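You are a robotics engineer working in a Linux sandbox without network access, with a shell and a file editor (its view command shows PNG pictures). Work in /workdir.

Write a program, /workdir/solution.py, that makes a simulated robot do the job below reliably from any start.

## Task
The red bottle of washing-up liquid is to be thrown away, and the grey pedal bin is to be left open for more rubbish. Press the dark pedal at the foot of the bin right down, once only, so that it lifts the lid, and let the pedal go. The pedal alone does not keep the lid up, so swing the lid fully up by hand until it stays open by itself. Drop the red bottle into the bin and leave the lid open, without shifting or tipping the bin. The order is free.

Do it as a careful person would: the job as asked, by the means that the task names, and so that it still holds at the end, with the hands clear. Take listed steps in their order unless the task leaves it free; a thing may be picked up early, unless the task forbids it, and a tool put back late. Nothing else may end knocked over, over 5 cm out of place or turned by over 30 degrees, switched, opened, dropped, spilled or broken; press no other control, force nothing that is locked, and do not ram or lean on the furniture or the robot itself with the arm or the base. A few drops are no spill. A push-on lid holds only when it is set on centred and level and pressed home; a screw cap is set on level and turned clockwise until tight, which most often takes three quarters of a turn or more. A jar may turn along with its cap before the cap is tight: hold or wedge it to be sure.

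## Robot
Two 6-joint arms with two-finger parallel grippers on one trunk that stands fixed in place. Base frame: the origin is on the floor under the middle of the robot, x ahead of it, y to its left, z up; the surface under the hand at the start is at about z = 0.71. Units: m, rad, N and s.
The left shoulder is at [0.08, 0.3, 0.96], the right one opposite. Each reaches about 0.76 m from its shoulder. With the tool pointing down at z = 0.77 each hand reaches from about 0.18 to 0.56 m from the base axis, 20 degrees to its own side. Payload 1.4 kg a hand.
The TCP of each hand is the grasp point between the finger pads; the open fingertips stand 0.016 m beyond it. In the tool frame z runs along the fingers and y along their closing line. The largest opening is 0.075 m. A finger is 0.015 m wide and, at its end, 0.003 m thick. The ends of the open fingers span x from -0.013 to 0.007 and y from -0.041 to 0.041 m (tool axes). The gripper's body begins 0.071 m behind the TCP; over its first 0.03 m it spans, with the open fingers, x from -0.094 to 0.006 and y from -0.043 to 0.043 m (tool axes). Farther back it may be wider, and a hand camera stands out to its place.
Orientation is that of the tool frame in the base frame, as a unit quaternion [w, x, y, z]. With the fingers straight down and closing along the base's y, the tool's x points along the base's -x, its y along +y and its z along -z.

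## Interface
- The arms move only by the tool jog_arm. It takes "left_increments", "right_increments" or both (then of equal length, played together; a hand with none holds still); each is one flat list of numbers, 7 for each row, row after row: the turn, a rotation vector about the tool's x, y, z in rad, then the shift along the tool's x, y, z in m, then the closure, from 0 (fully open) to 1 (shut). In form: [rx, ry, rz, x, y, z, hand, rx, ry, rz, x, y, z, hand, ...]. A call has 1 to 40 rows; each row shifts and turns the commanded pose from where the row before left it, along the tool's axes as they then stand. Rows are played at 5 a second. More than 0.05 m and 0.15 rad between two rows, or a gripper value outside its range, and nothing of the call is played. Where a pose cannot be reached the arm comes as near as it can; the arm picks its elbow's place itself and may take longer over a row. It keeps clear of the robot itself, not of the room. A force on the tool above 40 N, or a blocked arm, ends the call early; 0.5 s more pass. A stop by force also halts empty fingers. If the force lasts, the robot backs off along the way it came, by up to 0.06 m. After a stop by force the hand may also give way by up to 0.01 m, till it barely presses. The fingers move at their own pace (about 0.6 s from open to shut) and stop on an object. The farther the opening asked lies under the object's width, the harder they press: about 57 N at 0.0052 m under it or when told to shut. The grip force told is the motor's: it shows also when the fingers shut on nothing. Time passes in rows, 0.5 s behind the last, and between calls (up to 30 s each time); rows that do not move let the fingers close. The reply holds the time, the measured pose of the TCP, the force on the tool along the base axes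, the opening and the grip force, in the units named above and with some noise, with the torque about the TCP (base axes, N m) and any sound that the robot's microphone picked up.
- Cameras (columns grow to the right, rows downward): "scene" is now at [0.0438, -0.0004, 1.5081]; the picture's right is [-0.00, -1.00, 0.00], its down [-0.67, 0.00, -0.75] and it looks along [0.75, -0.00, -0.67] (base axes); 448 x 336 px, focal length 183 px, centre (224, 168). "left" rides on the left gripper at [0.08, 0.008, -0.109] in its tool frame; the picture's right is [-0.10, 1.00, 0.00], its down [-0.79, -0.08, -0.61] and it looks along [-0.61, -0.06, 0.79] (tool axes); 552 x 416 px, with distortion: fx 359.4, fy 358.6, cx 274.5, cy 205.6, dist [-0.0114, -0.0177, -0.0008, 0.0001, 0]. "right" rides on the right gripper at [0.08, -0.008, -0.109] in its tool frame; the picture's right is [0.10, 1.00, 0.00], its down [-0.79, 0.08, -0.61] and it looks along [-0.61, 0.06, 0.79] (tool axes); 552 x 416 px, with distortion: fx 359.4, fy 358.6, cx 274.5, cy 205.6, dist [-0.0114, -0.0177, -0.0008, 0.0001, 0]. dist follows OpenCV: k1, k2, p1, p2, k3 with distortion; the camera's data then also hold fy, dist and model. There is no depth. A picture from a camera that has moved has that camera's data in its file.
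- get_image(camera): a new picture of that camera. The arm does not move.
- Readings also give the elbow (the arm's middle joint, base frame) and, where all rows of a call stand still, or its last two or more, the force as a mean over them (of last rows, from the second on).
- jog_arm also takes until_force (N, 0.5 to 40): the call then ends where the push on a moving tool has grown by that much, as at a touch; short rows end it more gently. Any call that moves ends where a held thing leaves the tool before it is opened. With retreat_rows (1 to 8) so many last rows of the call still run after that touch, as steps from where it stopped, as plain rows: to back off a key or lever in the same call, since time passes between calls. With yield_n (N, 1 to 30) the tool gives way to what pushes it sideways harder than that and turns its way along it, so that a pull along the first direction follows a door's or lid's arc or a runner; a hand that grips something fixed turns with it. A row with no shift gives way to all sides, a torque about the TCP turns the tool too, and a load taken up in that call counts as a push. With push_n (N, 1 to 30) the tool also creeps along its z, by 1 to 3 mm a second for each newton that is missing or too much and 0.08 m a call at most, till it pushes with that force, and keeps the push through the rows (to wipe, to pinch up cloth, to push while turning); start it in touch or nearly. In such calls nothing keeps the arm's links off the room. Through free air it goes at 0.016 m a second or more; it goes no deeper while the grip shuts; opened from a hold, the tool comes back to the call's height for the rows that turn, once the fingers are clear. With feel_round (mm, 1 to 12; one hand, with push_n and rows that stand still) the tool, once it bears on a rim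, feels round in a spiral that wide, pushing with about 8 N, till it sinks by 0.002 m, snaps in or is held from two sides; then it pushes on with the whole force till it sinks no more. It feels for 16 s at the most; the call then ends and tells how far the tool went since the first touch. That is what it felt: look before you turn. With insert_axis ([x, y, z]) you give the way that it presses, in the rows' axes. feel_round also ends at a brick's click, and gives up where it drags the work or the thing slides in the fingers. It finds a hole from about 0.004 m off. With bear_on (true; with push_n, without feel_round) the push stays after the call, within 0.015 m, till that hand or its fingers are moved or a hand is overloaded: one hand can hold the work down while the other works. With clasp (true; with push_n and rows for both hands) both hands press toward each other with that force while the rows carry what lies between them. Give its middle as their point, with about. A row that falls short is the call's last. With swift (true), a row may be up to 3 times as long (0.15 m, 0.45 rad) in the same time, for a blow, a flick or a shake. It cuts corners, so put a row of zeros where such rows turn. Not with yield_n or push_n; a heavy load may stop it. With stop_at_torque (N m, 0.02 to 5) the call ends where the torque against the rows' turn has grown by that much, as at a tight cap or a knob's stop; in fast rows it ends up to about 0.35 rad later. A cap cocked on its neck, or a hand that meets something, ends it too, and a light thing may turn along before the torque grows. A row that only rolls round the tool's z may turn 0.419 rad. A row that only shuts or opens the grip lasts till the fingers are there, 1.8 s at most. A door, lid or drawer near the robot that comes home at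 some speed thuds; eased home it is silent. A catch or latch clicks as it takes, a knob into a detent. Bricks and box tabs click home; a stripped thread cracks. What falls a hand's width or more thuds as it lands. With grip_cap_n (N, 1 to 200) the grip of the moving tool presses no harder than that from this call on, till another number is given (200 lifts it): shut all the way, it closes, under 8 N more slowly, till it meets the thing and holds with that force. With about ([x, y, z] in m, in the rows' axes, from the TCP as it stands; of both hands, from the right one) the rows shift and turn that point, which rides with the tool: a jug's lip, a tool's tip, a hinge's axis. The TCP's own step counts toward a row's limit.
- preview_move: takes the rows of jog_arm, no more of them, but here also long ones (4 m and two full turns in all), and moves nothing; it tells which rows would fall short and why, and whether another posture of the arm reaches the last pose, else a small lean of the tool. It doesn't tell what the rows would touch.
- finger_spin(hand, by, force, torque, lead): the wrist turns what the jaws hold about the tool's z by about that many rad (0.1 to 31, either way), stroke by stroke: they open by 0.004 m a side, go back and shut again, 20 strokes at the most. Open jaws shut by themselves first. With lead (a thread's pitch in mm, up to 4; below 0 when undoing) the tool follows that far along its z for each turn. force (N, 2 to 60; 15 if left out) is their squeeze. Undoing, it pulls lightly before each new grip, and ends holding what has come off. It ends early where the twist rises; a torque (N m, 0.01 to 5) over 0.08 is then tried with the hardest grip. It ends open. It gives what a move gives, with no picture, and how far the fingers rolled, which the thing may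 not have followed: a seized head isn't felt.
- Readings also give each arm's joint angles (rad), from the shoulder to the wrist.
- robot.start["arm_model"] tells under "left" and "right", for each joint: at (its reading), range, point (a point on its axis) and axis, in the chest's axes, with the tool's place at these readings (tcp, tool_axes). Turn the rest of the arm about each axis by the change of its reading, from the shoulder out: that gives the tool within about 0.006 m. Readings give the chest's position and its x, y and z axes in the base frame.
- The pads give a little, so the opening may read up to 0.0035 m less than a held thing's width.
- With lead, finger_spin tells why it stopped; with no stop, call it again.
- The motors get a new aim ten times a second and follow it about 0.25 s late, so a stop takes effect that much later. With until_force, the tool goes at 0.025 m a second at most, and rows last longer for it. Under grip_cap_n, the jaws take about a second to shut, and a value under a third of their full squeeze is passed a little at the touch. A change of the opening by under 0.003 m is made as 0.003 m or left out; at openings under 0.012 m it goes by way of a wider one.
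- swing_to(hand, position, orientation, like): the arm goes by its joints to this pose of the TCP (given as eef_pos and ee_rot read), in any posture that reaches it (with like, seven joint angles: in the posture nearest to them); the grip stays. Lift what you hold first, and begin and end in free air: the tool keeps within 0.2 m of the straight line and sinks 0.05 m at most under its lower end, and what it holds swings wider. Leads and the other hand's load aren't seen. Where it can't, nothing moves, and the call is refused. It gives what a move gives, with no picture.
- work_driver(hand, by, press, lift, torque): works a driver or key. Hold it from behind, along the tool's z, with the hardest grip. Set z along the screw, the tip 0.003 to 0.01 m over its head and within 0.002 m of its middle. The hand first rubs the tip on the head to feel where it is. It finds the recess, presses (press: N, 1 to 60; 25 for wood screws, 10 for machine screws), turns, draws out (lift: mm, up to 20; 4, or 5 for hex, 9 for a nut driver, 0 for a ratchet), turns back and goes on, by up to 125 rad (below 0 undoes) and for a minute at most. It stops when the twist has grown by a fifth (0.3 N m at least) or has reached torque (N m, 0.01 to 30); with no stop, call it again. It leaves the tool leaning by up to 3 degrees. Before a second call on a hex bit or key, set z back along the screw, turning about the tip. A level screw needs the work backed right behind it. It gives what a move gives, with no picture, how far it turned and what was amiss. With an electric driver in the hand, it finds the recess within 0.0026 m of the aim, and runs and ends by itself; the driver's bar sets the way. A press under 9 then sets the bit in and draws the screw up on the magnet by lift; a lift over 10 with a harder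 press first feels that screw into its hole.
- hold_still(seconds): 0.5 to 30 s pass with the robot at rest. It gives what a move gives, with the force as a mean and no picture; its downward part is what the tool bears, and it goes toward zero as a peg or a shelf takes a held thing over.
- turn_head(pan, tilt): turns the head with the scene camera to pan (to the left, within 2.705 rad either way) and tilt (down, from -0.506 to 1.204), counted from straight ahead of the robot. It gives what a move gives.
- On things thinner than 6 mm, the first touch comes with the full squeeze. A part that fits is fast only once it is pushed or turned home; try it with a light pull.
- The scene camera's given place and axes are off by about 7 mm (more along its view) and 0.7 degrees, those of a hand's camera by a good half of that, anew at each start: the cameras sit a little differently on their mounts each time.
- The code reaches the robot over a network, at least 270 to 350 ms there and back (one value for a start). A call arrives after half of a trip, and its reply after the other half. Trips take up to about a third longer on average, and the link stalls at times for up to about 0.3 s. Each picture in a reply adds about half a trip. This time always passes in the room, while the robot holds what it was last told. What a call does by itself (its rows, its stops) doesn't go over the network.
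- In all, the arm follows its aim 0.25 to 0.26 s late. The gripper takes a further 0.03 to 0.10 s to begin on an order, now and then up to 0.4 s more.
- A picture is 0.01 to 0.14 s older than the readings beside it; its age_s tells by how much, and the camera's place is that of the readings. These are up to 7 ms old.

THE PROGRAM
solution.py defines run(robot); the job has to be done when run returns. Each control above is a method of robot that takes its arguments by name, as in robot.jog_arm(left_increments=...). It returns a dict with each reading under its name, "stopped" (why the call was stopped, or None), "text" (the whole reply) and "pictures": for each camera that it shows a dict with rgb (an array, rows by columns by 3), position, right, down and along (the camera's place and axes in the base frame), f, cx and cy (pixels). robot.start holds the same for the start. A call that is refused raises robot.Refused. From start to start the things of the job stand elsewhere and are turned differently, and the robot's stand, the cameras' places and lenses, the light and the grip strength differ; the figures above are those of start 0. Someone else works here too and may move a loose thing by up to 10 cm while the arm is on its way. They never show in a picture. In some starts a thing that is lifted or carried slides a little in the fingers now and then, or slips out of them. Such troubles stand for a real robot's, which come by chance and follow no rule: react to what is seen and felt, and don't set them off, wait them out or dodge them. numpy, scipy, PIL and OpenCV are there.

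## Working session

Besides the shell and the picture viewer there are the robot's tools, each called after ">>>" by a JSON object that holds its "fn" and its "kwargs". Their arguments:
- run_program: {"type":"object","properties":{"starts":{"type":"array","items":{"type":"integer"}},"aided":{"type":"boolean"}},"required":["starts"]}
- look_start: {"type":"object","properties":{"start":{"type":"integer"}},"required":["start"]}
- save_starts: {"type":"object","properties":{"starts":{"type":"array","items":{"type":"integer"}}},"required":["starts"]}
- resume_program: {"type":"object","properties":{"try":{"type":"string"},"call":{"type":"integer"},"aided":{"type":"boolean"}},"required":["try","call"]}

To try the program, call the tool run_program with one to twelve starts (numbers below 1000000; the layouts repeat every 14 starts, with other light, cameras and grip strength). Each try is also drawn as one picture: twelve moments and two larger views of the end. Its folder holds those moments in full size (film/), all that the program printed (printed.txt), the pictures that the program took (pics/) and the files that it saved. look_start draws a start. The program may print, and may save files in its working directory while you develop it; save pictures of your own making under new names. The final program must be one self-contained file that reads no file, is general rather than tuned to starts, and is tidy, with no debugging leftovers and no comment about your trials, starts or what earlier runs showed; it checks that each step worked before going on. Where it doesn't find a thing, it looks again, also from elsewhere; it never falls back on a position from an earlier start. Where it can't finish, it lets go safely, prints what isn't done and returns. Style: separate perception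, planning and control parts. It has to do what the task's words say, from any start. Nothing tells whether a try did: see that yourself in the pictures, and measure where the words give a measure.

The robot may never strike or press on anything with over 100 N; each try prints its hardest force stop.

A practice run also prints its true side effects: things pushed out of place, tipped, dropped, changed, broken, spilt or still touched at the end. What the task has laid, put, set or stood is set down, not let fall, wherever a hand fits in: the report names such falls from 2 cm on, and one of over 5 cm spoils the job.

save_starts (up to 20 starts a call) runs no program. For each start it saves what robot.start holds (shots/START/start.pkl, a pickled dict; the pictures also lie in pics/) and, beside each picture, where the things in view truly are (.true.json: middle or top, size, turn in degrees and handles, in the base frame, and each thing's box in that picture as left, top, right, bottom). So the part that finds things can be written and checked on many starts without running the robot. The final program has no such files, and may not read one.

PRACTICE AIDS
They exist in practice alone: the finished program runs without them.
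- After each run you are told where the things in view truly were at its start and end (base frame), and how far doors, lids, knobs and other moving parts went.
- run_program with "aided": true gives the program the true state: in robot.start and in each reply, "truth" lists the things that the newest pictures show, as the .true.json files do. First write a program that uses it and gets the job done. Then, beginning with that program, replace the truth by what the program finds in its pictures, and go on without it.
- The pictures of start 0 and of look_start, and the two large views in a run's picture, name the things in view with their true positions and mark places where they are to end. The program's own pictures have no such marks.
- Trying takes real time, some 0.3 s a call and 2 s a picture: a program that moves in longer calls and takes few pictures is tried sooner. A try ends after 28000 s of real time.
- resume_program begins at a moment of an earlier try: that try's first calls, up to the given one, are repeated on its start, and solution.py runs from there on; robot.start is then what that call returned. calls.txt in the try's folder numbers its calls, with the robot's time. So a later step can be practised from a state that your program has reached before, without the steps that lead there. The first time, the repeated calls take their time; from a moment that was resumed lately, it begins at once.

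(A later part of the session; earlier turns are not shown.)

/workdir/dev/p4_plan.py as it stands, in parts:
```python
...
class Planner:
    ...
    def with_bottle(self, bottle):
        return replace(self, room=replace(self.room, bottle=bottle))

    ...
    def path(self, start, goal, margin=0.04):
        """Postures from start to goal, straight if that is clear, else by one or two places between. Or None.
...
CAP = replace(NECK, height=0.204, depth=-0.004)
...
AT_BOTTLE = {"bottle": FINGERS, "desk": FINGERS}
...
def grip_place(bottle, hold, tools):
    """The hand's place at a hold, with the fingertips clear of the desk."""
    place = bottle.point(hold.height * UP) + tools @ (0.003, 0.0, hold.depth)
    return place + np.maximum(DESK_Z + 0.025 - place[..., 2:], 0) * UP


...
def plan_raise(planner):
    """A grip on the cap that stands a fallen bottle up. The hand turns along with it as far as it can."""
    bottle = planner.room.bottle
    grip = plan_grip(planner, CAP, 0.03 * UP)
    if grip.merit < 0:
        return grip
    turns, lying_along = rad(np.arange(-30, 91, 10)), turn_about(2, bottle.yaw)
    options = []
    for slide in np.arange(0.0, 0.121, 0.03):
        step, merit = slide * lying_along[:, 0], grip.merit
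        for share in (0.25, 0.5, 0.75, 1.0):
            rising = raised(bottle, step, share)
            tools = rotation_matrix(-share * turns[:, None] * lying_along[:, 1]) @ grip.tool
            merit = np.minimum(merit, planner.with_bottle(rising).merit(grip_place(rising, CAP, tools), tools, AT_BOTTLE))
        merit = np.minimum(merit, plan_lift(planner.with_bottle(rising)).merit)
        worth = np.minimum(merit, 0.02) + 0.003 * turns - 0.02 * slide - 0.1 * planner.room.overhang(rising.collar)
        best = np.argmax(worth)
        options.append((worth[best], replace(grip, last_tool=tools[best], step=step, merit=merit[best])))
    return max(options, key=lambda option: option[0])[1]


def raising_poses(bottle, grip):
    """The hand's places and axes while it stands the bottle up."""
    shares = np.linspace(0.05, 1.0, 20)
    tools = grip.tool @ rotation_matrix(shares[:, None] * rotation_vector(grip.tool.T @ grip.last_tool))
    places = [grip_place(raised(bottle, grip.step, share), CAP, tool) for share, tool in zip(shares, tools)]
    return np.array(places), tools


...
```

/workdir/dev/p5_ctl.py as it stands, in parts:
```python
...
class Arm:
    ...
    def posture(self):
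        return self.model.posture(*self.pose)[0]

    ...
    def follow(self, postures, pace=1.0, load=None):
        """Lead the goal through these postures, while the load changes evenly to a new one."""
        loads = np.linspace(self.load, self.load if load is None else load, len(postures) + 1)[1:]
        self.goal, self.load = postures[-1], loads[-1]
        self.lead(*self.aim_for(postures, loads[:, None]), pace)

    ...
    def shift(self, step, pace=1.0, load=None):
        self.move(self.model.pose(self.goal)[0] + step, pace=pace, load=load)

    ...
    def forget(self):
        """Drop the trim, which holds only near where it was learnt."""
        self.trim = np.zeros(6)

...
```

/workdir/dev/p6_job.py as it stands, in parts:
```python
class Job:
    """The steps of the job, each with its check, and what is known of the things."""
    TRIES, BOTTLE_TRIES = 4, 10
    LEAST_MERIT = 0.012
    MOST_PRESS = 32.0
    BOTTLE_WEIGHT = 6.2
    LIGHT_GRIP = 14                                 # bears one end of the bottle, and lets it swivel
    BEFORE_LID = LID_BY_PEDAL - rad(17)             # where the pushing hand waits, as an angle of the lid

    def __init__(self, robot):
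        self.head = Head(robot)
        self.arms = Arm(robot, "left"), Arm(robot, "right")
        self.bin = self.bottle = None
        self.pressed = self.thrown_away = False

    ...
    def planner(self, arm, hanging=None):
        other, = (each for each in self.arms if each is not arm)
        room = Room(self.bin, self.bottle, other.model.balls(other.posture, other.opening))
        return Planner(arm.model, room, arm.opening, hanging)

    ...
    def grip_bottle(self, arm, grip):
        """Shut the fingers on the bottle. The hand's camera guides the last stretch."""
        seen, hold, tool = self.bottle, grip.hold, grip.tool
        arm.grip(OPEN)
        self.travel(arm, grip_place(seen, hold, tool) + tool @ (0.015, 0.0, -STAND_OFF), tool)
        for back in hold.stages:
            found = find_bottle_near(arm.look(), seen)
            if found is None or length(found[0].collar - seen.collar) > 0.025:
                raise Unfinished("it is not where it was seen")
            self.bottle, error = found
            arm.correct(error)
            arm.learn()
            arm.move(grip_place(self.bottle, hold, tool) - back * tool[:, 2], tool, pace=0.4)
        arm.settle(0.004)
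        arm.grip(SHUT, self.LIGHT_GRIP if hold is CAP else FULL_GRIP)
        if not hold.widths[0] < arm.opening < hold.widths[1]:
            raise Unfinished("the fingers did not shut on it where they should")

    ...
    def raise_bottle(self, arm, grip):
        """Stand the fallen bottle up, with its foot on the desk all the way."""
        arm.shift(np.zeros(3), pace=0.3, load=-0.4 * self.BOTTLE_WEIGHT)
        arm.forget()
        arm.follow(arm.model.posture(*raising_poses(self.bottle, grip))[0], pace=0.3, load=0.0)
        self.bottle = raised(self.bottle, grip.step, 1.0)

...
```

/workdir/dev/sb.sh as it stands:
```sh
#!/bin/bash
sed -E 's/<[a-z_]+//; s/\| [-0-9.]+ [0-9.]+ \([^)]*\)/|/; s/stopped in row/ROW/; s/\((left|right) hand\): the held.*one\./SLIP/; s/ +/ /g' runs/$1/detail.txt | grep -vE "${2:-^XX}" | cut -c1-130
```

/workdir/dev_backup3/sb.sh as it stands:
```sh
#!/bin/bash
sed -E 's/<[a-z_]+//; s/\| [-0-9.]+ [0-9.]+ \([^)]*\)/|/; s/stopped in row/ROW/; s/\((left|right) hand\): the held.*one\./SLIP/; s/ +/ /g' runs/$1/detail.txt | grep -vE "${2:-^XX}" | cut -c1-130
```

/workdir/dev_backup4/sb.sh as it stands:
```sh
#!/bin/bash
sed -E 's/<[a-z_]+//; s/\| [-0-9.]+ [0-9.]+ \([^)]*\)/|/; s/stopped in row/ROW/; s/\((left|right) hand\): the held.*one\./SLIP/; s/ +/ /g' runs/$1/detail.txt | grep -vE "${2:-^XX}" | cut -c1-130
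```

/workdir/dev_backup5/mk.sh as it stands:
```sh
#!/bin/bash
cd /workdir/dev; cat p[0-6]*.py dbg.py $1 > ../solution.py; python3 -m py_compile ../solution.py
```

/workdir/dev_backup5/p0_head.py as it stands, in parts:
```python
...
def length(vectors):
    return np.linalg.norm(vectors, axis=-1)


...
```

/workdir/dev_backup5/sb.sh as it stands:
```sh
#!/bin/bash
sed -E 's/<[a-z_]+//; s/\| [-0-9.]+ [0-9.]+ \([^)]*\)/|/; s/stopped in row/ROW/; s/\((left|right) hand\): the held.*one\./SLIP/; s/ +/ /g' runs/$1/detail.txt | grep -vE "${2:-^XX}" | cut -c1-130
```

```bash
cd /workdir && cat dev/ed.py && python3 - <<'E'
import sys; sys.path.insert(0,'dev')
def sub(f,a,b):
    s=open('dev/'+f).read(); assert s.count(a)==1,(f,a,s.count(a)); open('dev/'+f,'w').write(s.replace(a,b))
sub('p6_job.py','LIGHT_GRIP = 14 ','LIGHT_GRIP = 22 ')
sub('p6_job.py','''        """Stand the fallen bottle up, with its foot on the desk all the way."""
        arm.shift(np.zeros(3), pace=0.3, load=-0.4 * self.BOTTLE_WEIGHT)
        arm.forget()
        arm.follow(arm.model.posture(*raising_poses(self.bottle, grip))[0], pace=0.3, load=0.0)
''','''        """Stand the fallen bottle up. Its foot bears only lightly on the desk, so that it does not skid away."""
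        arm.shift(np.zeros(3), pace=0.3, load=-0.65 * self.BOTTLE_WEIGHT)
        arm.forget()
        arm.follow(arm.model.posture(*raising_poses(self.bottle, grip))[0], pace=0.3)
        arm.shift(np.zeros(3), pace=0.2, load=0.0)
''')
sub('p6_job.py','length(found[0].collar - seen.collar) > 0.025:','length(found[0].collar - seen.collar) > (0.025 if seen.upright else 0.045):')
sub('p4_plan.py','np.arange(0.0, 0.121, 0.03)','np.arange(0.0, 0.181, 0.03)')
sub('p4_plan.py','''            merit = np.minimum(merit, planner.with_bottle(rising).merit(grip_place(rising, CAP, tools), tools, AT_BOTTLE))
''','''            places = grip_place(rising, CAP, tools)
            merit = np.minimum(merit, planner.with_bottle(rising).merit(places, tools, AT_BOTTLE))
''')
E
dev/mk.sh r_topple.py
```

```text
def sub(path, old, new):
    s=open(path).read()
    assert s.count(old)==1, (path, old, s.count(old))
    open(path,'w').write(s.replace(old,new))
def between(path, a, b, new):
    s=open(path).read(); i=s.index(a); j=s.index(b,i) if b else len(s)
    open(path,'w').write(s[:i]+new+s[j:])
```

>>> {"fn": "run_program", "kwargs": {"starts": [57,60,61,65,68,70], "aided": true}}

```text
start 57: the program ran to its end; ended at 405 s after 205 calls; force stops 0; side effects: none; picture: runs/029_start57/film.png
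truly, at the start (base frame, m): pedal middle [0.4, -0.1, 0.749], turned to -0.0 degrees (shut 0.0, open 6.0); pedal bin lid middle [0.549, -0.1, 1.073], turned to -0.0 degrees (shut 0.0, open 94.0); washing-up liquid middle [0.461, 0.228, 0.822], turned -97.0 degrees; pedal bin middle [0.55, -0.1, 0.882], turned -90.0 degrees; black tin lid middle [0.558, -0.385, 0.727], turned -90.0 degrees; black polish tin middle [0.558, -0.385, 0.719], turned -90.0 degrees; nail brush middle [0.56, -0.495, 0.727], turned -102.0 degrees; right desk drawer middle [0.411, -0.49, 0.615], slid to 0.0 (shut 0.0, open 0.26); sticker middle [0.712, -0.23, 0.71], turned -80.0 degrees; sponge middle [0.558, -0.615, 0.726]; left desk drawer middle [0.411, 0.01, 0.615], slid to 0.0 (shut 0.0, open 0.26); right trainer middle [0.762, 0.139, 0.758], turned -29.0 degrees; yellow toothbrush middle [0.757, -0.114, 0.718], turned 20.0 degrees
truly, at the end (base frame, m): pedal middle [0.4, -0.1, 0.749], turned to -0.0 degrees (shut 0.0, open 6.0); pedal bin lid middle [0.698, -0.1, 1.184], turned to 94.0 degrees (shut 0.0, open 94.0); washing-up liquid middle [0.402, 0.201, 0.735], turned -127.0 degrees; pedal bin middle [0.55, -0.1, 0.882], turned -90.0 degrees; black tin lid middle [0.558, -0.385, 0.727], turned -90.0 degrees; black polish tin middle [0.558, -0.385, 0.719], turned -90.0 degrees; nail brush middle [0.56, -0.495, 0.727], turned -102.0 degrees; right desk drawer middle [0.411, -0.49, 0.615], slid to 0.0 (shut 0.0, open 0.26)
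truly, parts that move: pedal turns from 0 (shut) to 6 (open) degrees: -0 at the start, -0 to 6.5 on the way, -0 at the end; pedal bin lid turns from 0 (shut) to 94 (open) degrees: -0 at the start, -0 to 94 on the way, 94 at the end; right desk drawer slides from 0 (shut) to 260 (open) mm: 0 at the start, 0 to 0 on the way, 0 at the end; left desk drawer slides from 0 (shut) to 260 (open) mm: 0 at the start, 0 to 0 on the way, 0 at the end
topple 189
lies ([0.327, 0.265, 0.735], -115.0, 90)
Trouble with the bottle: the left arm was stopped: stopped in row 11 (left hand): the held thing left the tool; the commanded pose is now the measured one.
Trouble with the bottle: the left arm was stopped: stopped in row 11 (left hand): the held thing left the tool; the commanded pose is now the measured one.
Trouble with the bottle: it is not where it was seen.
Trouble with the bottle: it is not where it was seen.
Trouble with the bottle: it is not where it was seen.
Trouble with the bottle: it is not where it was seen.
Trouble with the bottle: it is not where it was seen.
Trouble with the bottle: it is not where it was seen.
Trouble with the bottle: it is not where it was seen.
Not done: the bottle is not known to be in the bin. The reason: the bottle could not be brought into the bin.

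start 60: the program ran to its end; ended at 378 s after 173 calls; force stops 0; side effects: none; picture: runs/029_start60/film.png
truly, at the start (base frame, m): pedal middle [0.4, -0.1, 0.749], turned to -0.0 degrees (shut 0.0, open 6.0); pedal bin lid middle [0.549, -0.1, 1.073], turned to -0.0 degrees (shut 0.0, open 94.0); washing-up liquid middle [0.466, 0.152, 0.822], turned -112.0 degrees; pedal bin middle [0.55, -0.1, 0.882], turned -90.0 degrees; black tin lid middle [0.558, -0.385, 0.727], turned -90.0 degrees; black polish tin middle [0.558, -0.385, 0.719], turned -90.0 degrees; nail brush middle [0.56, -0.495, 0.727], turned -102.0 degrees; right desk drawer middle [0.411, -0.49, 0.615], slid to 0.0 (shut 0.0, open 0.26); sticker middle [0.712, -0.23, 0.71], turned -80.0 degrees; sponge middle [0.558, -0.615, 0.726]; left desk drawer middle [0.411, 0.01, 0.615], slid to 0.0 (shut 0.0, open 0.26); right trainer middle [0.762, 0.139, 0.758], turned -29.0 degrees; yellow toothbrush middle [0.757, -0.114, 0.718], turned 20.0 degrees
truly, at the end (base frame, m): pedal middle [0.4, -0.1, 0.749], turned to -0.0 degrees (shut 0.0, open 6.0); pedal bin lid middle [0.698, -0.1, 1.184], turned to 94.0 degrees (shut 0.0, open 94.0); washing-up liquid middle [0.561, -0.146, 0.839], turned -152.0 degrees; pedal bin middle [0.55, -0.1, 0.882], turned -90.0 degrees; black tin lid middle [0.558, -0.385, 0.727], turned -90.0 degrees; black polish tin middle [0.558, -0.385, 0.719], turned -90.0 degrees; nail brush middle [0.56, -0.495, 0.727], turned -102.0 degrees; right desk drawer middle [0.411, -0.49, 0.615], slid to 0.0 (shut 0.0, open 0.26)
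truly, parts that move: pedal turns from 0 (shut) to 6 (open) degrees: -0 at the start, -0 to 6.5 on the way, -0 at the end; pedal bin lid turns from 0 (shut) to 94 (open) degrees: -0 at the start, -0 to 94 on the way, 94 at the end; right desk drawer slides from 0 (shut) to 260 (open) mm: 0 at the start, 0 to 0 on the way, 0 at the end; left desk drawer slides from 0 (shut) to 260 (open) mm: 0 at the start, 0 to 0 on the way, 0 at the end
topple 341
lies ([0.587, 0.107, 0.735], -110.0, 90)
Trouble with the bottle: it is not where it was seen.
Trouble with the bottle: the left arm was stopped: stopped in row 13 (left hand): the held thing left the tool; the commanded pose is now the measured one.
The bottle is in the bin and the lid stands open.

start 61: the program ran to its end; ended at 176 s after 73 calls; force stops 0; side effects: none; picture: runs/029_start61/film.png
truly, at the start (base frame, m): pedal middle [0.4, -0.1, 0.749], turned to -0.0 degrees (shut 0.0, open 6.0); pedal bin lid middle [0.549, -0.1, 1.073], turned to -0.0 degrees (shut 0.0, open 94.0); washing-up liquid middle [0.516, 0.098, 0.822], turned 163.0 degrees; pedal bin middle [0.55, -0.1, 0.882], turned -90.0 degrees; black tin lid middle [0.558, -0.385, 0.727], turned -90.0 degrees; black polish tin middle [0.558, -0.385, 0.719], turned -90.0 degrees; nail brush middle [0.56, -0.495, 0.727], turned -102.0 degrees; right desk drawer middle [0.411, -0.49, 0.615], slid to 0.0 (shut 0.0, open 0.26); sticker middle [0.712, -0.23, 0.71], turned -80.0 degrees; sponge middle [0.558, -0.615, 0.726]; left desk drawer middle [0.411, 0.01, 0.615], slid to 0.0 (shut 0.0, open 0.26); right trainer middle [0.762, 0.139, 0.758], turned -29.0 degrees; yellow toothbrush middle [0.757, -0.114, 0.718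], turned 20.0 degrees
truly, at the end (base frame, m): pedal middle [0.402, -0.101, 0.749], turned to -0.0 degrees (shut 0.0, open 6.0); pedal bin lid middle [0.7, -0.102, 1.184], turned to 94.0 degrees (shut 0.0, open 94.0); washing-up liquid middle [0.435, 0.051, 0.735], turned 126.0 degrees; pedal bin middle [0.552, -0.102, 0.882], turned -90.0 degrees; black tin lid middle [0.558, -0.385, 0.727], turned -90.0 degrees; black polish tin middle [0.558, -0.385, 0.719], turned -90.0 degrees; nail brush middle [0.56, -0.495, 0.727], turned -102.0 degrees; right desk drawer middle [0.411, -0.49, 0.615], slid to 0.0 (shut 0.0, open 0.26)
truly, parts that move: pedal turns from 0 (shut) to 6 (open) degrees: -0 at the start, -0 to 6.5 on the way, -0 at the end; pedal bin lid turns from 0 (shut) to 94 (open) degrees: -0 at the start, -0 to 94 on the way, 94 at the end; right desk drawer slides from 0 (shut) to 260 (open) mm: 0 at the start, 0 to 0 on the way, 0 at the end; left desk drawer slides from 0 (shut) to 260 (open) mm: 0 at the start, 0 to 0 on the way, 0 at the end
topple 288
lies ([0.435, 0.051, 0.735], 126.0, 90)
Not done: the bottle is not known to be in the bin. The reason: no hand has room to take the bottle to the bin.

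start 65: the program ran to its end; ended at 193 s after 93 calls; force stops 0; side effects: none; picture: runs/029_start65/film.png
truly, at the start (base frame, m): pedal middle [0.4, -0.1, 0.749], turned to -0.0 degrees (shut 0.0, open 6.0); pedal bin lid middle [0.549, -0.1, 1.073], turned to -0.0 degrees (shut 0.0, open 94.0); washing-up liquid middle [0.436, 0.21, 0.822], turned 50.0 degrees; pedal bin middle [0.55, -0.1, 0.882], turned -90.0 degrees; black tin lid middle [0.558, -0.385, 0.727], turned -90.0 degrees; black polish tin middle [0.558, -0.385, 0.719], turned -90.0 degrees; nail brush middle [0.56, -0.495, 0.727], turned -102.0 degrees; right desk drawer middle [0.411, -0.49, 0.615], slid to 0.0 (shut 0.0, open 0.26); sticker middle [0.712, -0.23, 0.71], turned -80.0 degrees; sponge middle [0.558, -0.615, 0.726]; left desk drawer middle [0.411, 0.01, 0.615], slid to 0.0 (shut 0.0, open 0.26); right trainer middle [0.762, 0.139, 0.758], turned -29.0 degrees
truly, at the end (base frame, m): pedal middle [0.4, -0.1, 0.749], turned to -0.0 degrees (shut 0.0, open 6.0); pedal bin lid middle [0.698, -0.1, 1.184], turned to 94.0 degrees (shut 0.0, open 94.0); washing-up liquid middle [0.552, -0.104, 0.759], turned 93.0 degrees; pedal bin middle [0.55, -0.1, 0.882], turned -90.0 degrees; black tin lid middle [0.558, -0.385, 0.727], turned -90.0 degrees; black polish tin middle [0.558, -0.385, 0.719], turned -90.0 degrees; nail brush middle [0.56, -0.495, 0.727], turned -102.0 degrees; right desk drawer middle [0.411, -0.49, 0.615], slid to 0.0 (shut 0.0, open 0.26)
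truly, parts that move: pedal turns from 0 (shut) to 6 (open) degrees: -0 at the start, -0 to 6.5 on the way, -0 at the end; pedal bin lid turns from 0 (shut) to 94 (open) degrees: -0 at the start, -0 to 94 on the way, 94 at the end; right desk drawer slides from 0 (shut) to 260 (open) mm: 0 at the start, 0 to 0 on the way, 0 at the end; left desk drawer slides from 0 (shut) to 260 (open) mm: 0 at the start, 0 to 0 on the way, 0 at the end
topple 166
lies ([0.436, 0.21, 0.823], 50.0, 0)
The bottle is in the bin and the lid stands open.

start 68: the program ran to its end; ended at 431 s after 210 calls; force stops 0; side effects: none; picture: runs/029_start68/film.png
truly, at the start (base frame, m): pedal middle [0.4, -0.1, 0.749], turned to -0.0 degrees (shut 0.0, open 6.0); pedal bin lid middle [0.549, -0.1, 1.073], turned to -0.0 degrees (shut 0.0, open 94.0); washing-up liquid middle [0.51, 0.231, 0.822], turned -159.0 degrees; pedal bin middle [0.55, -0.1, 0.882], turned -90.0 degrees; black tin lid middle [0.558, -0.385, 0.727], turned -90.0 degrees; black polish tin middle [0.558, -0.385, 0.719], turned -90.0 degrees; nail brush middle [0.56, -0.495, 0.727], turned -102.0 degrees; right desk drawer middle [0.411, -0.49, 0.615], slid to 0.0 (shut 0.0, open 0.26); sticker middle [0.712, -0.23, 0.71], turned -80.0 degrees; sponge middle [0.558, -0.615, 0.726]; left desk drawer middle [0.411, 0.01, 0.615], slid to 0.0 (shut 0.0, open 0.26); right trainer middle [0.762, 0.139, 0.758], turned -29.0 degrees; yellow toothbrush middle [0.757, -0.114, 0.718], turned 20.0 degrees
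truly, at the end (base frame, m): pedal middle [0.4, -0.1, 0.749], turned to -0.0 degrees (shut 0.0, open 6.0); pedal bin lid middle [0.698, -0.1, 1.184], turned to 94.0 degrees (shut 0.0, open 94.0); washing-up liquid middle [0.365, 0.262, 0.822], turned -109.0 degrees; pedal bin middle [0.55, -0.1, 0.882], turned -90.0 degrees; black tin lid middle [0.558, -0.385, 0.727], turned -90.0 degrees; black polish tin middle [0.558, -0.385, 0.719], turned -90.0 degrees; nail brush middle [0.56, -0.495, 0.727], turned -102.0 degrees; right desk drawer middle [0.411, -0.49, 0.615], slid to 0.0 (shut 0.0, open 0.26)
truly, parts that move: pedal turns from 0 (shut) to 6 (open) degrees: -0 at the start, -0 to 6.5 on the way, -0 at the end; pedal bin lid turns from 0 (shut) to 94 (open) degrees: -0 at the start, -0 to 94 on the way, 94 at the end; right desk drawer slides from 0 (shut) to 260 (open) mm: 0 at the start, 0 to 0 on the way, 0 at the end; left desk drawer slides from 0 (shut) to 260 (open) mm: 0 at the start, 0 to 0 on the way, 0 at the end
topple 314
lies ([0.579, 0.121, 0.735], -126.0, 90)
Trouble with the bottle: the left arm was stopped: stopped in row 11 (left hand): the held thing left the tool; the commanded pose is now the measured one.
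Trouble with the bottle: it is not where it was seen.
Trouble with the bottle: it is not where it was seen.
Trouble with the bottle: it is not where it was seen.
Trouble with the bottle: it is not where it was seen.
Trouble with the bottle: it is not where it was seen.
Trouble with the bottle: it is not where it was seen.
Trouble with the bottle: it is not where it was seen.
Not done: the bottle is not known to be in the bin. The reason: the bottle could not be brought into the bin.

start 70: the program ran to its end; ended at 293 s after 142 calls; force stops 0; side effects: none; picture: runs/029_start70/film.png
truly, at the start (base frame, m): pedal middle [0.4, -0.1, 0.749], turned to -0.0 degrees (shut 0.0, open 6.0); pedal bin lid middle [0.549, -0.1, 1.073], turned to -0.0 degrees (shut 0.0, open 94.0); washing-up liquid middle [0.522, 0.168, 0.822], turned 20.0 degrees; pedal bin middle [0.55, -0.1, 0.882], turned -90.0 degrees; black tin lid middle [0.558, -0.385, 0.727], turned -90.0 degrees; black polish tin middle [0.558, -0.385, 0.719], turned -90.0 degrees; nail brush middle [0.56, -0.495, 0.727], turned -102.0 degrees; right desk drawer middle [0.411, -0.49, 0.615], slid to 0.0 (shut 0.0, open 0.26); sticker middle [0.712, -0.23, 0.71], turned -80.0 degrees; sponge middle [0.558, -0.615, 0.726]; left desk drawer middle [0.411, 0.01, 0.615], slid to 0.0 (shut 0.0, open 0.26); right trainer middle [0.762, 0.139, 0.758], turned -29.0 degrees; yellow toothbrush middle [0.757, -0.114, 0.718], turned 20.0 degrees
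truly, at the end (base frame, m): pedal middle [0.4, -0.1, 0.749], turned to -0.0 degrees (shut 0.0, open 6.0); pedal bin lid middle [0.698, -0.1, 1.184], turned to 94.0 degrees (shut 0.0, open 94.0); washing-up liquid middle [0.562, 0.071, 0.824], turned 12.0 degrees; pedal bin middle [0.55, -0.1, 0.882], turned -90.0 degrees; black tin lid middle [0.558, -0.385, 0.727], turned -90.0 degrees; black polish tin middle [0.558, -0.385, 0.719], turned -90.0 degrees; nail brush middle [0.56, -0.495, 0.727], turned -102.0 degrees; right desk drawer middle [0.411, -0.49, 0.615], slid to 0.0 (shut 0.0, open 0.26)
truly, parts that move: pedal turns from 0 (shut) to 6 (open) degrees: -0 at the start, -0 to 6.5 on the way, -0 at the end; pedal bin lid turns from 0 (shut) to 94 (open) degrees: -0 at the start, -0 to 94 on the way, 94 at the end; right desk drawer slides from 0 (shut) to 260 (open) mm: 0 at the start, 0 to 0 on the way, 0 at the end; left desk drawer slides from 0 (shut) to 260 (open) mm: 0 at the start, 0 to 0 on the way, 0 at the end
topple 85
lies ([0.475, 0.288, 0.735], 25.0, 90)
Not done: the bottle is not known to be in the bin. The reason: no hand has room to take the bottle to the bin.
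```

```bash
cd /workdir; for s in 57 68; do echo == $s; dev/sb.sh 029_start$s | awk '$1>=66 && $1<=150' | grep -vE "withdraw|travel|let_go|back_off" | cut -c1-112 | head -62; done
```

```text
== 57
66 grip_bottle l 133.9 270,330,979 miss 0,0,1 off 2,-10,12 L0.0 F -1,0,-1 w 75 | ('327,265,735', 90) 
 68 cap [ 0.262 0.29 0.735 156.346 88.751] 72 [0. 0. 0.79 0.55] [-20.5 -16.6 -7. 2.2 -6.8 0.8]
69 grip_bottle l 140.0 366,244,802 miss 4,-1,2 off 3,-9,-6 L0.0 F -6,1,1 w 75 | ('327,265,735', 90) 
 70 cap [ 0.264 0.287 0.735 155.725 88.685] 68 [0. 0. 0.79 0.53] [-31. -11.7 -6.6 0.6 -9.4 0.4]
71 grip_bottle l 143.4 374,237,785 miss -1,1,0 off 2,-10,-6 L0.0 F -4,1,1 w 75 | ('327,265,735', 90) 
 72 cap [ 0.263 0.282 0.735 155.95 88.755] 82 [0. 0. 0.81 0.59] [-40.5 -6.2 -2.8 -1.5 -10.7 -0.3]
73 grip_bottle l 147.7 373,232,750 miss 3,0,-15 off -3,-11,-2 L0.0 F -5,1,9 w 75 | ('328,266,735', 90) 
74 grip_bottle l 148.9 373,232,749 miss 3,-1,-14 off -3,-11,-3 L0.0 F -1,0,15 w 75 | ('328,266,735', 90) 
75 grip_bottle l 150.2 373,232,748 miss 3,-1,-13 off -3,-11,-3 L0.0 F -2,0,23 w 75 | ('328,266,735', 90) 
76 grip_bottle l 151.4 373,233,747 miss 3,-1,-12 off -3,-11,-3 L0.0 F -1,-1,30 w 75 | ('328,266,735', 90) 
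77 grip_bottle l 152.6 372,232,744 miss 4,-1,-9 off -3,-11,-3 L0.0 F -2,1,34 w 75 | ('328,266,735', 90) 
78 grip_bottle l 153.8 371,232,744 miss 5,0,-9 off -3,-11,-3 L0.0 F -4,0,34 w 75 | ('328,266,735', 90) 
79 drag_bottle l 157.2 378,221,746 miss 9,-28,-1 off -6,-10,-4 L0.0 F -7,6,25 w 75 | ('343,267,736', 90) 
 83 bottle [ 0.259 0.308 0.735 145.865 89.857] 44 [0.69 0.68 0.74 0.74] [ 0. -0. -9.1 0.1 0.3 -0. ]
 86 bottle [ 0.259 0.307 0.735 146.07 90.049] 45 [0.69 0.68 0.74 0.72] [ 0. -0. -9.1 0.1 0.3 -0. ]
87 grip_bottle l 173.9 273,331,979 miss -3,-1,1 off 2,-12,-2 L0.0 F 4,-1,1 w 75 | ('350,257,735', 90) 
 89 cap [ 0.263 0.308 0.735 145.591 90.89 ] 81 [0.72 0.73 0.64 0.47] [-41.5 -0.6 7.3 0.9 -6.1 -1.5]
90 grip_bottle l 180.8 265,307,797 miss 3,-3,1 off -20,4,1 L0.0 F 3,0,0 w 75 | ('350,257,735', 90) 
 91 cap [ 0.252 0.311 0.735 145.988 90.568] 87 [0.67 0.67 0.63 0.35] [-39.8 -0.7 8.1 1.8 -3.8 -1.1]
92 grip_bottle l 184.5 257,308,770 miss -4,2,-1 off -27,6,4 L0.0 F 4,-2,0 w 75 | ('350,257,735', 90) 
 93 cap [ 0.256 0.316 0.735 145.82 90.182] 92 [0.71 0.87 0.56 0.2 ] [-39.3 -2.9 3.8 3.3 -4.9 -0.8]
94 grip_bottle l 188.4 252,318,739 miss 0,0,0 off -22,9,3 L0.0 F 0,0,2 w 75 | ('350,257,735', 90) 
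 95 cap [ 0.252 0.308 0.735 146.361 90.22 ] 89 [0.62 0.9 0.54 0. ] [-37.1 -3.1 2.9 1.7 -3.5 -0.8]
96 grip_bottle l 191.7 245,311,736 miss 3,-1,3 off -25,3,1 L0.0 F 2,1,-1 w 75 | ('350,257,735', 90) 
97 grip_bottle l 192.9 248,310,739 miss 0,1,1 off -25,3,0 L0.0 F 2,0,-2 w 75 | ('350,257,735', 90) 
98 grip_bottle l 196.0 248,310,739 miss 1,1,0 off -25,3,0 L0.0 F 0,1,-1 w 34 | ('350,257,735', 90) 
99 raise_bottle l 197.7 247,312,742 miss 2,-1,-2 off -25,3,0 L-4.0 F 3,0,-3 w 31 | ('351,257,735', 90) 
100 raise_bottle l 201.7 263,301,813 miss 173,-115,102 off -25,3,0 L-4.0 F -1,0,0 w 0 ROW 11 (left hand): the he
101 raise_bottle l 203.5 263,301,813 miss 173,-115,102 off -25,3,0 L-4.0 F 0,1,0 w 0 | ('355,256,735', 90) 
 105 bottle [ 0.267 0.31 0.735 143.178 89.869] 45 [0.88 0.46 0.8 0.76] [ 0. -0. -9.2 0.1 0.3 -0. ]
 108 bottle [ 0.266 0.311 0.735 142.971 90.092] 44 [0.62 0.63 0.74 0.78] [ 0. -0. -9.1 0.1 0.3 -0. ]
109 grip_bottle l 218.3 270,330,978 miss 0,0,2 off -21,-11,-7 L0.0 F 1,0,0 w 75 | ('355,256,735', 90) 
 111 cap [ 0.259 0.313 0.735 142.543 90.329] 95 [0.64 0.65 0.64 0.64] [-35.3 -2.1 2. 1.7 -3.1 -0.7]
112 grip_bottle l 224.9 266,310,800 miss -2,0,-1 off -24,5,1 L0.0 F 0,1,2 w 75 | ('398,205,735', 90) 
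 113 cap [ 0.284 0.288 0.735 143.356 90.305] 63 [0.54 0.81 0.63 0.05] [-40.3 5.1 3.7 5.9 -0.1 -1.2]
114 grip_bottle l 229.1 280,291,768 miss 4,-4,0 off -40,26,3 L0.0 F -3,2,1 w 75 | ('398,205,735', 90) 
 115 cap [ 0.277 0.303 0.735 143.481 90.432] 65 [0.63 0.56 0.64 0.2 ] [-43.5 7.6 3.8 9.9 1.6 -1.2]
116 grip_bottle l 232.5 279,301,740 miss -5,4,-1 off -49,42,2 L0.0 F 1,-2,2 w 75 | ('398,205,735', 90) 
 117 cap [ 0.28 0.3 0.735 143.844 89.527] 79 [0.77 0.59 0.59 0.3 ] [-47.4 10.6 3.6 9. 0.2 -1. ]
118 grip_bottle l 235.7 271,305,737 miss 5,-2,2 off -48,42,7 L0.0 F -6,1,3 w 75 | ('398,205,735', 90) 
119 grip_bottle l 237.1 278,302,739 miss -2,1,0 off -48,42,6 L0.0 F -5,2,2 w 75 | ('398,205,735', 90) 
120 grip_bottle l 240.4 278,301,740 miss -1,1,0 off -48,42,7 L0.0 F 0,0,2 w 36 | ('398,206,735', 90) 
121 raise_bottle l 241.8 276,302,741 miss 0,1,-2 off -48,42,7 L-4.0 F -4,0,0 w 36 | ('398,206,735', 90) 
122 raise_bottle l 245.5 290,295,812 miss 168,-125,102 off -48,42,6 L-4.0 F -2,0,1 w 0 ROW 11 (left hand): the h
123 raise_bottle l 247.3 290,295,811 miss 168,-125,102 off -48,42,6 L-4.0 F -1,2,0 w 0 | ('402,201,735', 90) 
 127 bottle [ 0.314 0.256 0.735 143.427 89.837] 42 [0.63 0.72 0.73 0.8 ] [ 0. -0. -9.1 0.1 0.3 -0. ]
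 130 bottle [ 0.316 0.255 0.735 143.556 89.746] 43 [0.89 0.56 0.82 0.75] [ 0. -0. -9.1 0.1 0.3 -0. ]
131 grip_bottle l 262.0 271,331,978 miss -1,-1,2 off -62,5,-15 L0.0 F 2,1,0 w 74 | ('402,201,735', 90) 
 133 cap [ 0.339 0.254 0.735 141.194 89.415] 21 [0.26 0.19 0.59 0.21] [-52.7 8.5 5.2 5.7 -0.9 2.2]
 137 bottle [ 0.316 0.255 0.735 143.596 89.731] 43 [0.92 0.57 0.82 0.75] [ 0. -0. -9.1 0.1 0.3 -0. ]
 140 bottle [ 0.316 0.255 0.735 143.831 89.687] 43 [0.89 0.56 0.83 0.76] [ 0. -0. -9.1 0.1 0.3 -0. ]
141 grip_bottle l 281.4 268,329,981 miss 2,1,-1 off -62,5,-15 L0.0 F -1,0,0 w 74 | ('402,201,735', 90) 
 143 cap [ 0.342 0.253 0.735 141.022 89.116] 21 [0.28 0.2 0.59 0.19] [-53.6 8.2 2.2 5.5 -1.5 2.3]
 147 bottle [ 0.316 0.255 0.735 143.537 89.737] 43 [0.89 0.56 0.82 0.75] [ 0. -0. -9.1 0.1 0.3 -0. ]
 150 bottle [ 0.316 0.255 0.735 143.575 89.714] 43 [0.9 0.55 0.83 0.75] [ 0. -0. -9.1 0.1 0.3 -0. ]
== 68
66 do l 135.6 538,175,913 miss 3,0,2 off -12,-15,8 L0.0 F -7,3,-1 w 0 | ('580,122,735', 90) 
67 do l 137.2 538,175,981 miss 2,1,14 off -12,-15,8 L0.0 F -1,2,-4 w 0 | ('579,121,735', 90) 
68 do l 140.0 538,174,981 miss 2,1,14 off -12,-15,8 L0.0 F 0,1,-2 w 0 | ('579,121,735', 90) 
 69 bottle [ 0.639 0.06 0.735 322.989 89.936] 29 [0.36 0.39 0.66 0.85] [ 0. 0. -13.8 0.4 0.2 0. ]
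 73 bottle [ 0.635 0.06 0.735 322.232 90.185] 31 [0.22 0.4 0.78 0.69] [ 0. 0. -13.7 0.4 0.2 0. ]
74 grip_bottle l 153.0 272,330,980 miss -2,0,0 off -3,-17,11 L0.0 F 3,1,2 w 75 | ('579,121,735', 90) 
 76 cap [ 0.642 0.053 0.735 324.538 91.313] 107 [0. 0.85 0.76 0.74] [-23.1 -5.4 -4.4 -2.5 -1.7 1.9]
77 grip_bottle l 160.2 520,141,803 miss -3,2,-1 off -16,-12,-1 L0.0 F -7,3,0 w 75 | ('579,121,735', 90) 
 78 cap [ 0.64 0.049 0.735 324.465 90.747] 94 [0. 0.89 0.76 0.66] [-24.5 -2.1 -8.1 -4. -1.6 1.6]
79 grip_bottle l 163.8 521,135,783 miss 1,0,-1 off -18,-14,-4 L0.0 F -7,3,2 w 75 | ('579,121,735', 90) 
 80 cap [ 0.642 0.052 0.735 323.997 90.459] 100 [0. 0.87 0.75 0.65] [-26.6 0.1 -8.2 -3.6 -2.6 1.1]
81 grip_bottle l 167.9 538,129,736 miss 0,-1,-1 off -17,-11,-4 L0.0 F -4,1,2 w 75 | ('579,121,735', 90) 
82 grip_bottle l 169.7 539,130,736 miss -1,-1,-1 off -17,-11,-3 L0.0 F -1,0,2 w 73 | ('579,121,735', 90) 
83 drag_bottle l 173.1 511,145,735 miss -5,8,10 off -14,-15,-3 L0.0 F 6,-2,-2 w 73 | ('552,144,735', 91) 
 87 bottle [ 0.619 0.103 0.735 336.413 90.048] 32 [0.26 0.36 0.73 0.75] [ 0. 0. -13.7 0.4 0.2 0. ]
 90 bottle [ 0.62 0.102 0.735 336.503 89.976] 34 [0.31 0.37 0.78 0.75] [ 0. 0. -13.7 0.4 0.2 0. ]
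91 grip_bottle l 189.7 273,330,979 miss -3,0,1 off -7,-19,-2 L0.0 F 3,0,1 w 75 | ('552,143,735', 90) 
 93 cap [ 0.617 0.091 0.735 338.581 90.105] 69 [0.87 0.68 0.82 0. ] [-24.5 -3.9 -14.9 -4.4 -1.8 1.2]
94 grip_bottle l 197.6 589,103,782 miss 3,-1,9 off -18,-16,-11 L0.0 F 8,-2,-2 w 75 | ('524,211,735', 90) 
 95 cap [ 0.605 0.137 0.735 336.857 89.541] 52 [0.84 0.87 0.62 0. ] [-19.9 -13.3 -10.9 -5.7 -2.3 -0.7]
96 grip_bottle l 202.0 589,140,762 miss 2,3,2 off -12,-33,-5 L0.0 F 0,1,0 w 75 | ('524,211,735', 90) 
 97 cap [ 0.6 0.124 0.735 337.049 89.598] 84 [0.74 0.74 0.78 0. ] [-13.9 -19.8 -12.1 -9.2 -1.2 -1.2]
98 grip_bottle l 205.6 603,126,753 miss -5,-2,-15 off -10,-51,-9 L0.0 F 0,1,2 w 75 | ('524,211,735', 90) 
 99 cap [ 0.604 0.123 0.735 336.03 89.581] 89 [0.62 0.7 0.79 0. ] [ -8.8 -25.2 -12. -7.2 -1.9 -2.3]
100 grip_bottle l 209.3 605,125,740 miss -2,-1,-3 off -3,-51,-7 L0.0 F -10,2,4 w 75 | ('524,211,735', 90) 
101 grip_bottle l 212.5 604,124,733 miss -1,0,4 off -3,-51,-6 L0.0 F 5,-1,1 w 30 | ('524,211,735', 90) 
102 raise_bottle l 214.2 604,124,735 miss -2,0,2 off -3,-51,-6 L-4.0 F 6,-2,-3 w 30 | ('524,211,735', 90) 
103 raise_bottle l 219.4 538,152,871 miss -142,64,37 off -3,-52,2 L-4.0 F 5,0,-3 w 30 | ('482,227,806', 43) 
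104 raise_bottle l 223.4 486,179,932 miss -91,37,-24 off -4,-51,7 L-4.0 F 0,0,1 w 0 ROW 11 (left hand): the held
105 raise_bottle l 225.2 486,179,932 miss -91,37,-24 off -4,-51,7 L-4.0 F 0,1,1 w 0 | ('511,211,735', 90) 
 109 bottle [ 0.579 0.167 0.735 333.735 89.885] 34 [0.52 0.45 0.79 0.68] [ 0. 0. -13.8 0.4 0.2 0. ]
 112 bottle [ 0.581 0.167 0.735 334.275 90.073] 34 [0.59 0.5 0.67 0.82] [ -0. 0. -13.8 0.4 0.2 0. ]
113 grip_bottle l 242.5 270,329,979 miss 0,1,1 off 15,-49,-10 L0.0 F -2,-1,-3 w 75 | ('511,211,735', 90) 
 115 cap [ 0.586 0.14 0.735 334.606 90.302] 74 [0.85 0.67 0.82 0. ] [-13.1 -16.8 -12.4 -3.9 -2.1 -0. ]
116 grip_bottle l 250.4 574,148,796 miss -4,0,0 off -6,-31,-9 L0.0 F -8,3,0 w 75 | ('511,211,735', 90) 
 117 cap [ 0.582 0.15 0.735 334.81 89.918] 76 [0.9 0.77 0.8 0. ] [-13.5 -12.4 -11.9 -2.3 -0.7 0.4]
118 grip_bottle l 253.7 573,154,764 miss 0,0,3 off -11,-20,-10 L0.0 F -2,0,0 w 75 | ('511,211,735', 90) 
 119 cap [ 0.585 0.163 0.735 334.191 90.408] 91 [0.93 0.64 0.82 0. ] [-14.6 -11.4 -16.6 0. -2.9 0.4]
120 grip_bottle l 257.2 583,161,749 miss 0,3,-11 off -5,-12,-14 L0.0 F 4,-1,1 w 75 | ('511,211,735', 90) 
 121 cap [ 0.583 0.173 0.735 333.739 90.144] 96 [0.86 0.54 0.83 0. ] [-15.2 -13.7 -22. 2.3 -4.1 0.5]
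122 grip_bottle l 260.6 585,172,739 miss -4,1,0 off -1,-6,-19 L0.0 F 4,-2,2 w 75 | ('511,211,735', 90) 
123 grip_bottle l 261.9 581,175,736 miss 0,-1,3 off -2,-6,-19 L0.0 F 5,-2,2 w 75 | ('511,211,735', 90) 
124 grip_bottle l 265.4 578,176,733 miss 3,-3,6 off -2,-6,-19 L0.0 F -6,1,3 w 30 | ('512,212,735', 91) 
125 raise_bottle l 266.9 578,175,734 miss 3,-1,4 off -2,-6,-19 L-4.0 F -4,1,0 w 30 | ('511,212,735', 90) 
126 raise_bottle l 272.3 516,206,868 miss -139,68,42 off 5,-10,-17 L-4.0 F 6,-1,-3 w 30 | ('472,227,814', 35) 
127 raise_bottle l 277.8 375,275,904 miss 2,-1,7 off 11,-12,-12 L-4.0 F 4,0,-4 w 30 | ('377,273,838', 7) 
128 raise_bottle l 280.0 363,274,891 miss 14,0,20 off 10,-12,-12 L0.0 F 0,0,-3 w 30 | ('362,273,825', 6) 
 132 bottle [ 0.353 0.259 0.912 -16.779 0.541] 38 [0.56 0.89 0.76 0.78] [ 0. 0. -13.7 0.4 0.2 0. ]
 135 bottle [ 0.353 0.259 0.912 -18.458 0.058] 38 [0.58 0.89 0.78 0.75] [ 0. 0. -13.8 0.4 0.2 0. ]
136 grip_bottle l 295.6 270,331,979 miss 0,-1,1 off 0,-6,-19 L0.0 F -1,1,-1 w 75 | ('365,262,822', 0) 
 138 cap [ 0.381 0.251 0.912 -26.998 0.736] 61 [0.64 0.79 0.84] [ -7.5 -17.6 -15.7 -2.2 -5.1 3.1]
 142 bottle [ 0.353 0.259 0.912 -18.259 0.329] 38 [0.59 0.91 0.76 0.78] [ 0. 0. -13.8 0.4 0.2 0. ]
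 145 bottle [ 0.353 0.259 0.912 162.21 -0.446] 38 [0.53 0.88 0.76 0.8 ] [ 0. 0. -13.8 0.4 0.2 0. ]
146 grip_bottle l 313.9 269,329,979 miss 1,1,1 off 0,-6,-19 L0.0 F -1,0,-1 w 75 | ('365,262,822', 0) 
 148 cap [ 0.382 0.25 0.912 157.256 -1.197] 60 [0.61 0.76 0.86] [ -7.7 -17.3 -17. -2.4 -5.4 3. ]
```

```bash
cd /workdir && for s in 70; do echo == $s; dev/sb.sh 029_start$s | awk '$1>=66' | grep -vE "withdraw|travel|let_go|back_off| cap " | cut -c1-112 | tail -32; done
```

```text
== 70
80 raise_bottle l 162.0 460,310,866 miss 66,-140,49 off -5,5,0 L-4.0 F -2,1,-6 w 30 | ('493,248,805', 44) 
81 raise_bottle l 167.2 521,176,911 miss 5,-6,4 off -5,5,0 L-4.0 F -6,2,-7 w 30 | ('547,139,831', 21) 
82 raise_bottle l 168.9 518,176,905 miss 8,-6,10 off -5,5,0 L0.0 F -5,2,-5 w 30 | ('541,142,823', 18) 
 86 bottle [ 0.474 0.313 0.735 110.702 90.14 ] 33 [0.53 0.84 0.66 0.78] [ 0. -0. -1.8 -0.1 0. -0. ]
 89 bottle [ 0.474 0.312 0.735 111.289 90.114] 33 [0.51 0.82 0.67 0.77] [ 0. -0. -1.8 -0.1 0. -0. ]
90 grip_bottle l 183.3 269,329,980 miss 1,1,0 off -7,-2,1 L0.0 F 2,0,0 w 75 | ('509,229,735', 90) 
93 grip_bottle l 190.8 466,345,796 miss 0,-4,-2 off -4,6,1 L0.0 F -4,-1,0 w 75 | ('509,229,735', 90) 
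95 grip_bottle l 194.5 475,332,765 miss -1,-1,1 off -1,8,0 L0.0 F -4,0,1 w 75 | ('509,229,735', 90) 
97 grip_bottle l 198.0 477,316,739 miss -3,1,-1 off -3,6,1 L0.0 F -2,0,2 w 75 | ('509,229,735', 90) 
99 grip_bottle l 201.6 472,316,735 miss 0,1,3 off -5,6,0 L0.0 F 2,2,1 w 75 | ('509,229,735', 90) 
100 grip_bottle l 205.1 470,316,733 miss 2,0,4 off -5,6,0 L0.0 F 2,1,0 w 30 | ('508,228,735', 90) 
101 raise_bottle l 206.3 471,316,734 miss 1,1,3 off -5,6,0 L-4.0 F 2,1,-3 w 30 | ('509,228,735', 90) 
102 raise_bottle l 211.3 488,275,868 miss 54,-141,46 off -5,6,0 L-4.0 F -6,1,-5 w 30 | ('515,211,807', 42) 
103 raise_bottle l 216.4 538,147,911 miss 3,-14,3 off -5,6,0 L-4.0 F -13,5,-9 w 29 | ('564,98,840', 33) 
104 raise_bottle l 218.1 534,147,897 miss 8,-14,17 off -5,6,0 L0.0 F -14,4,-8 w 29 | ('557,99,824', 32) 
 108 bottle [ 0.5 0.245 0.735 108.517 90.113] 31 [0.46 0.76 0.7 0.7 ] [ 0. -0. -1.8 -0.1 0. -0. ]
 111 bottle [ 0.5 0.245 0.735 108.894 90.061] 30 [0.48 0.76 0.67 0.7 ] [ 0. -0. -1.8 -0.1 0. -0. ]
112 grip_bottle l 232.2 270,328,980 miss 0,2,0 off -7,-2,1 L0.0 F 3,-2,1 w 75 | ('532,162,735', 90) 
115 grip_bottle l 239.8 497,271,794 miss -2,0,0 off -3,8,2 L0.0 F -8,0,1 w 75 | ('532,162,735', 90) 
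117 grip_bottle l 243.2 501,260,769 miss -5,2,-3 off -4,7,-1 L0.0 F 2,1,3 w 75 | ('532,162,735', 90) 
119 grip_bottle l 246.6 495,250,738 miss 1,0,0 off -6,7,0 L0.0 F 4,1,0 w 75 | ('532,162,735', 90) 
121 grip_bottle l 249.9 499,251,735 miss 3,-1,3 off 0,9,0 L0.0 F -5,0,0 w 75 | ('532,162,735', 90) 
122 grip_bottle l 251.1 502,251,737 miss -1,0,1 off 0,9,0 L0.0 F -4,1,1 w 75 | ('532,162,735', 90) 
123 grip_bottle l 254.5 502,250,738 miss -1,1,0 off 0,9,0 L0.0 F -5,1,2 w 30 | ('533,162,735', 90) 
124 raise_bottle l 256.0 503,251,739 miss -1,0,-1 off 0,9,0 L-4.0 F 4,0,-3 w 30 | ('533,161,735', 90) 
125 raise_bottle l 264.8 553,105,911 miss 1,-11,1 off 0,9,-3 L-4.0 F -6,2,-5 w 30 | ('562,74,824', 13) 
126 raise_bottle l 266.9 553,104,910 miss 1,-10,2 off 0,9,-3 L0.0 F 4,1,2 w 30 | ('562,73,824', 13) 
 130 bottle [ 0.532 0.049 0.735 184.97 90.13 ] 14 [0.19 0.6 0.57 0.36] [ 0. 0. -1.9 -0.1 0. 0. ]
 133 bottle [ 0.532 0.049 0.735 184.545 90.047] 14 [0.17 0.63 0.55 0.41] [ 0. -0. -1.9 -0.1 0. -0. ]
 135 bottle [ 0.555 0.057 0.735 202.713 89.702] 15 [0.37 0.51 0.56 0.41] [ 0. -0. -1.8 -0.1 0. -0. ]
 137 bottle [ 0.556 0.057 0.735 205.236 89.949] 15 [0.41 0.5 0.57 0.38] [ 0. 0. -1.9 -0.1 0. 0. ]
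 140 bottle [ 0.551 0.055 0.735 205.265 90.282] 14 [0.36 0.47 0.54 0.41] [ 0. 0. -1.9 -0.1 0. 0. ]
```

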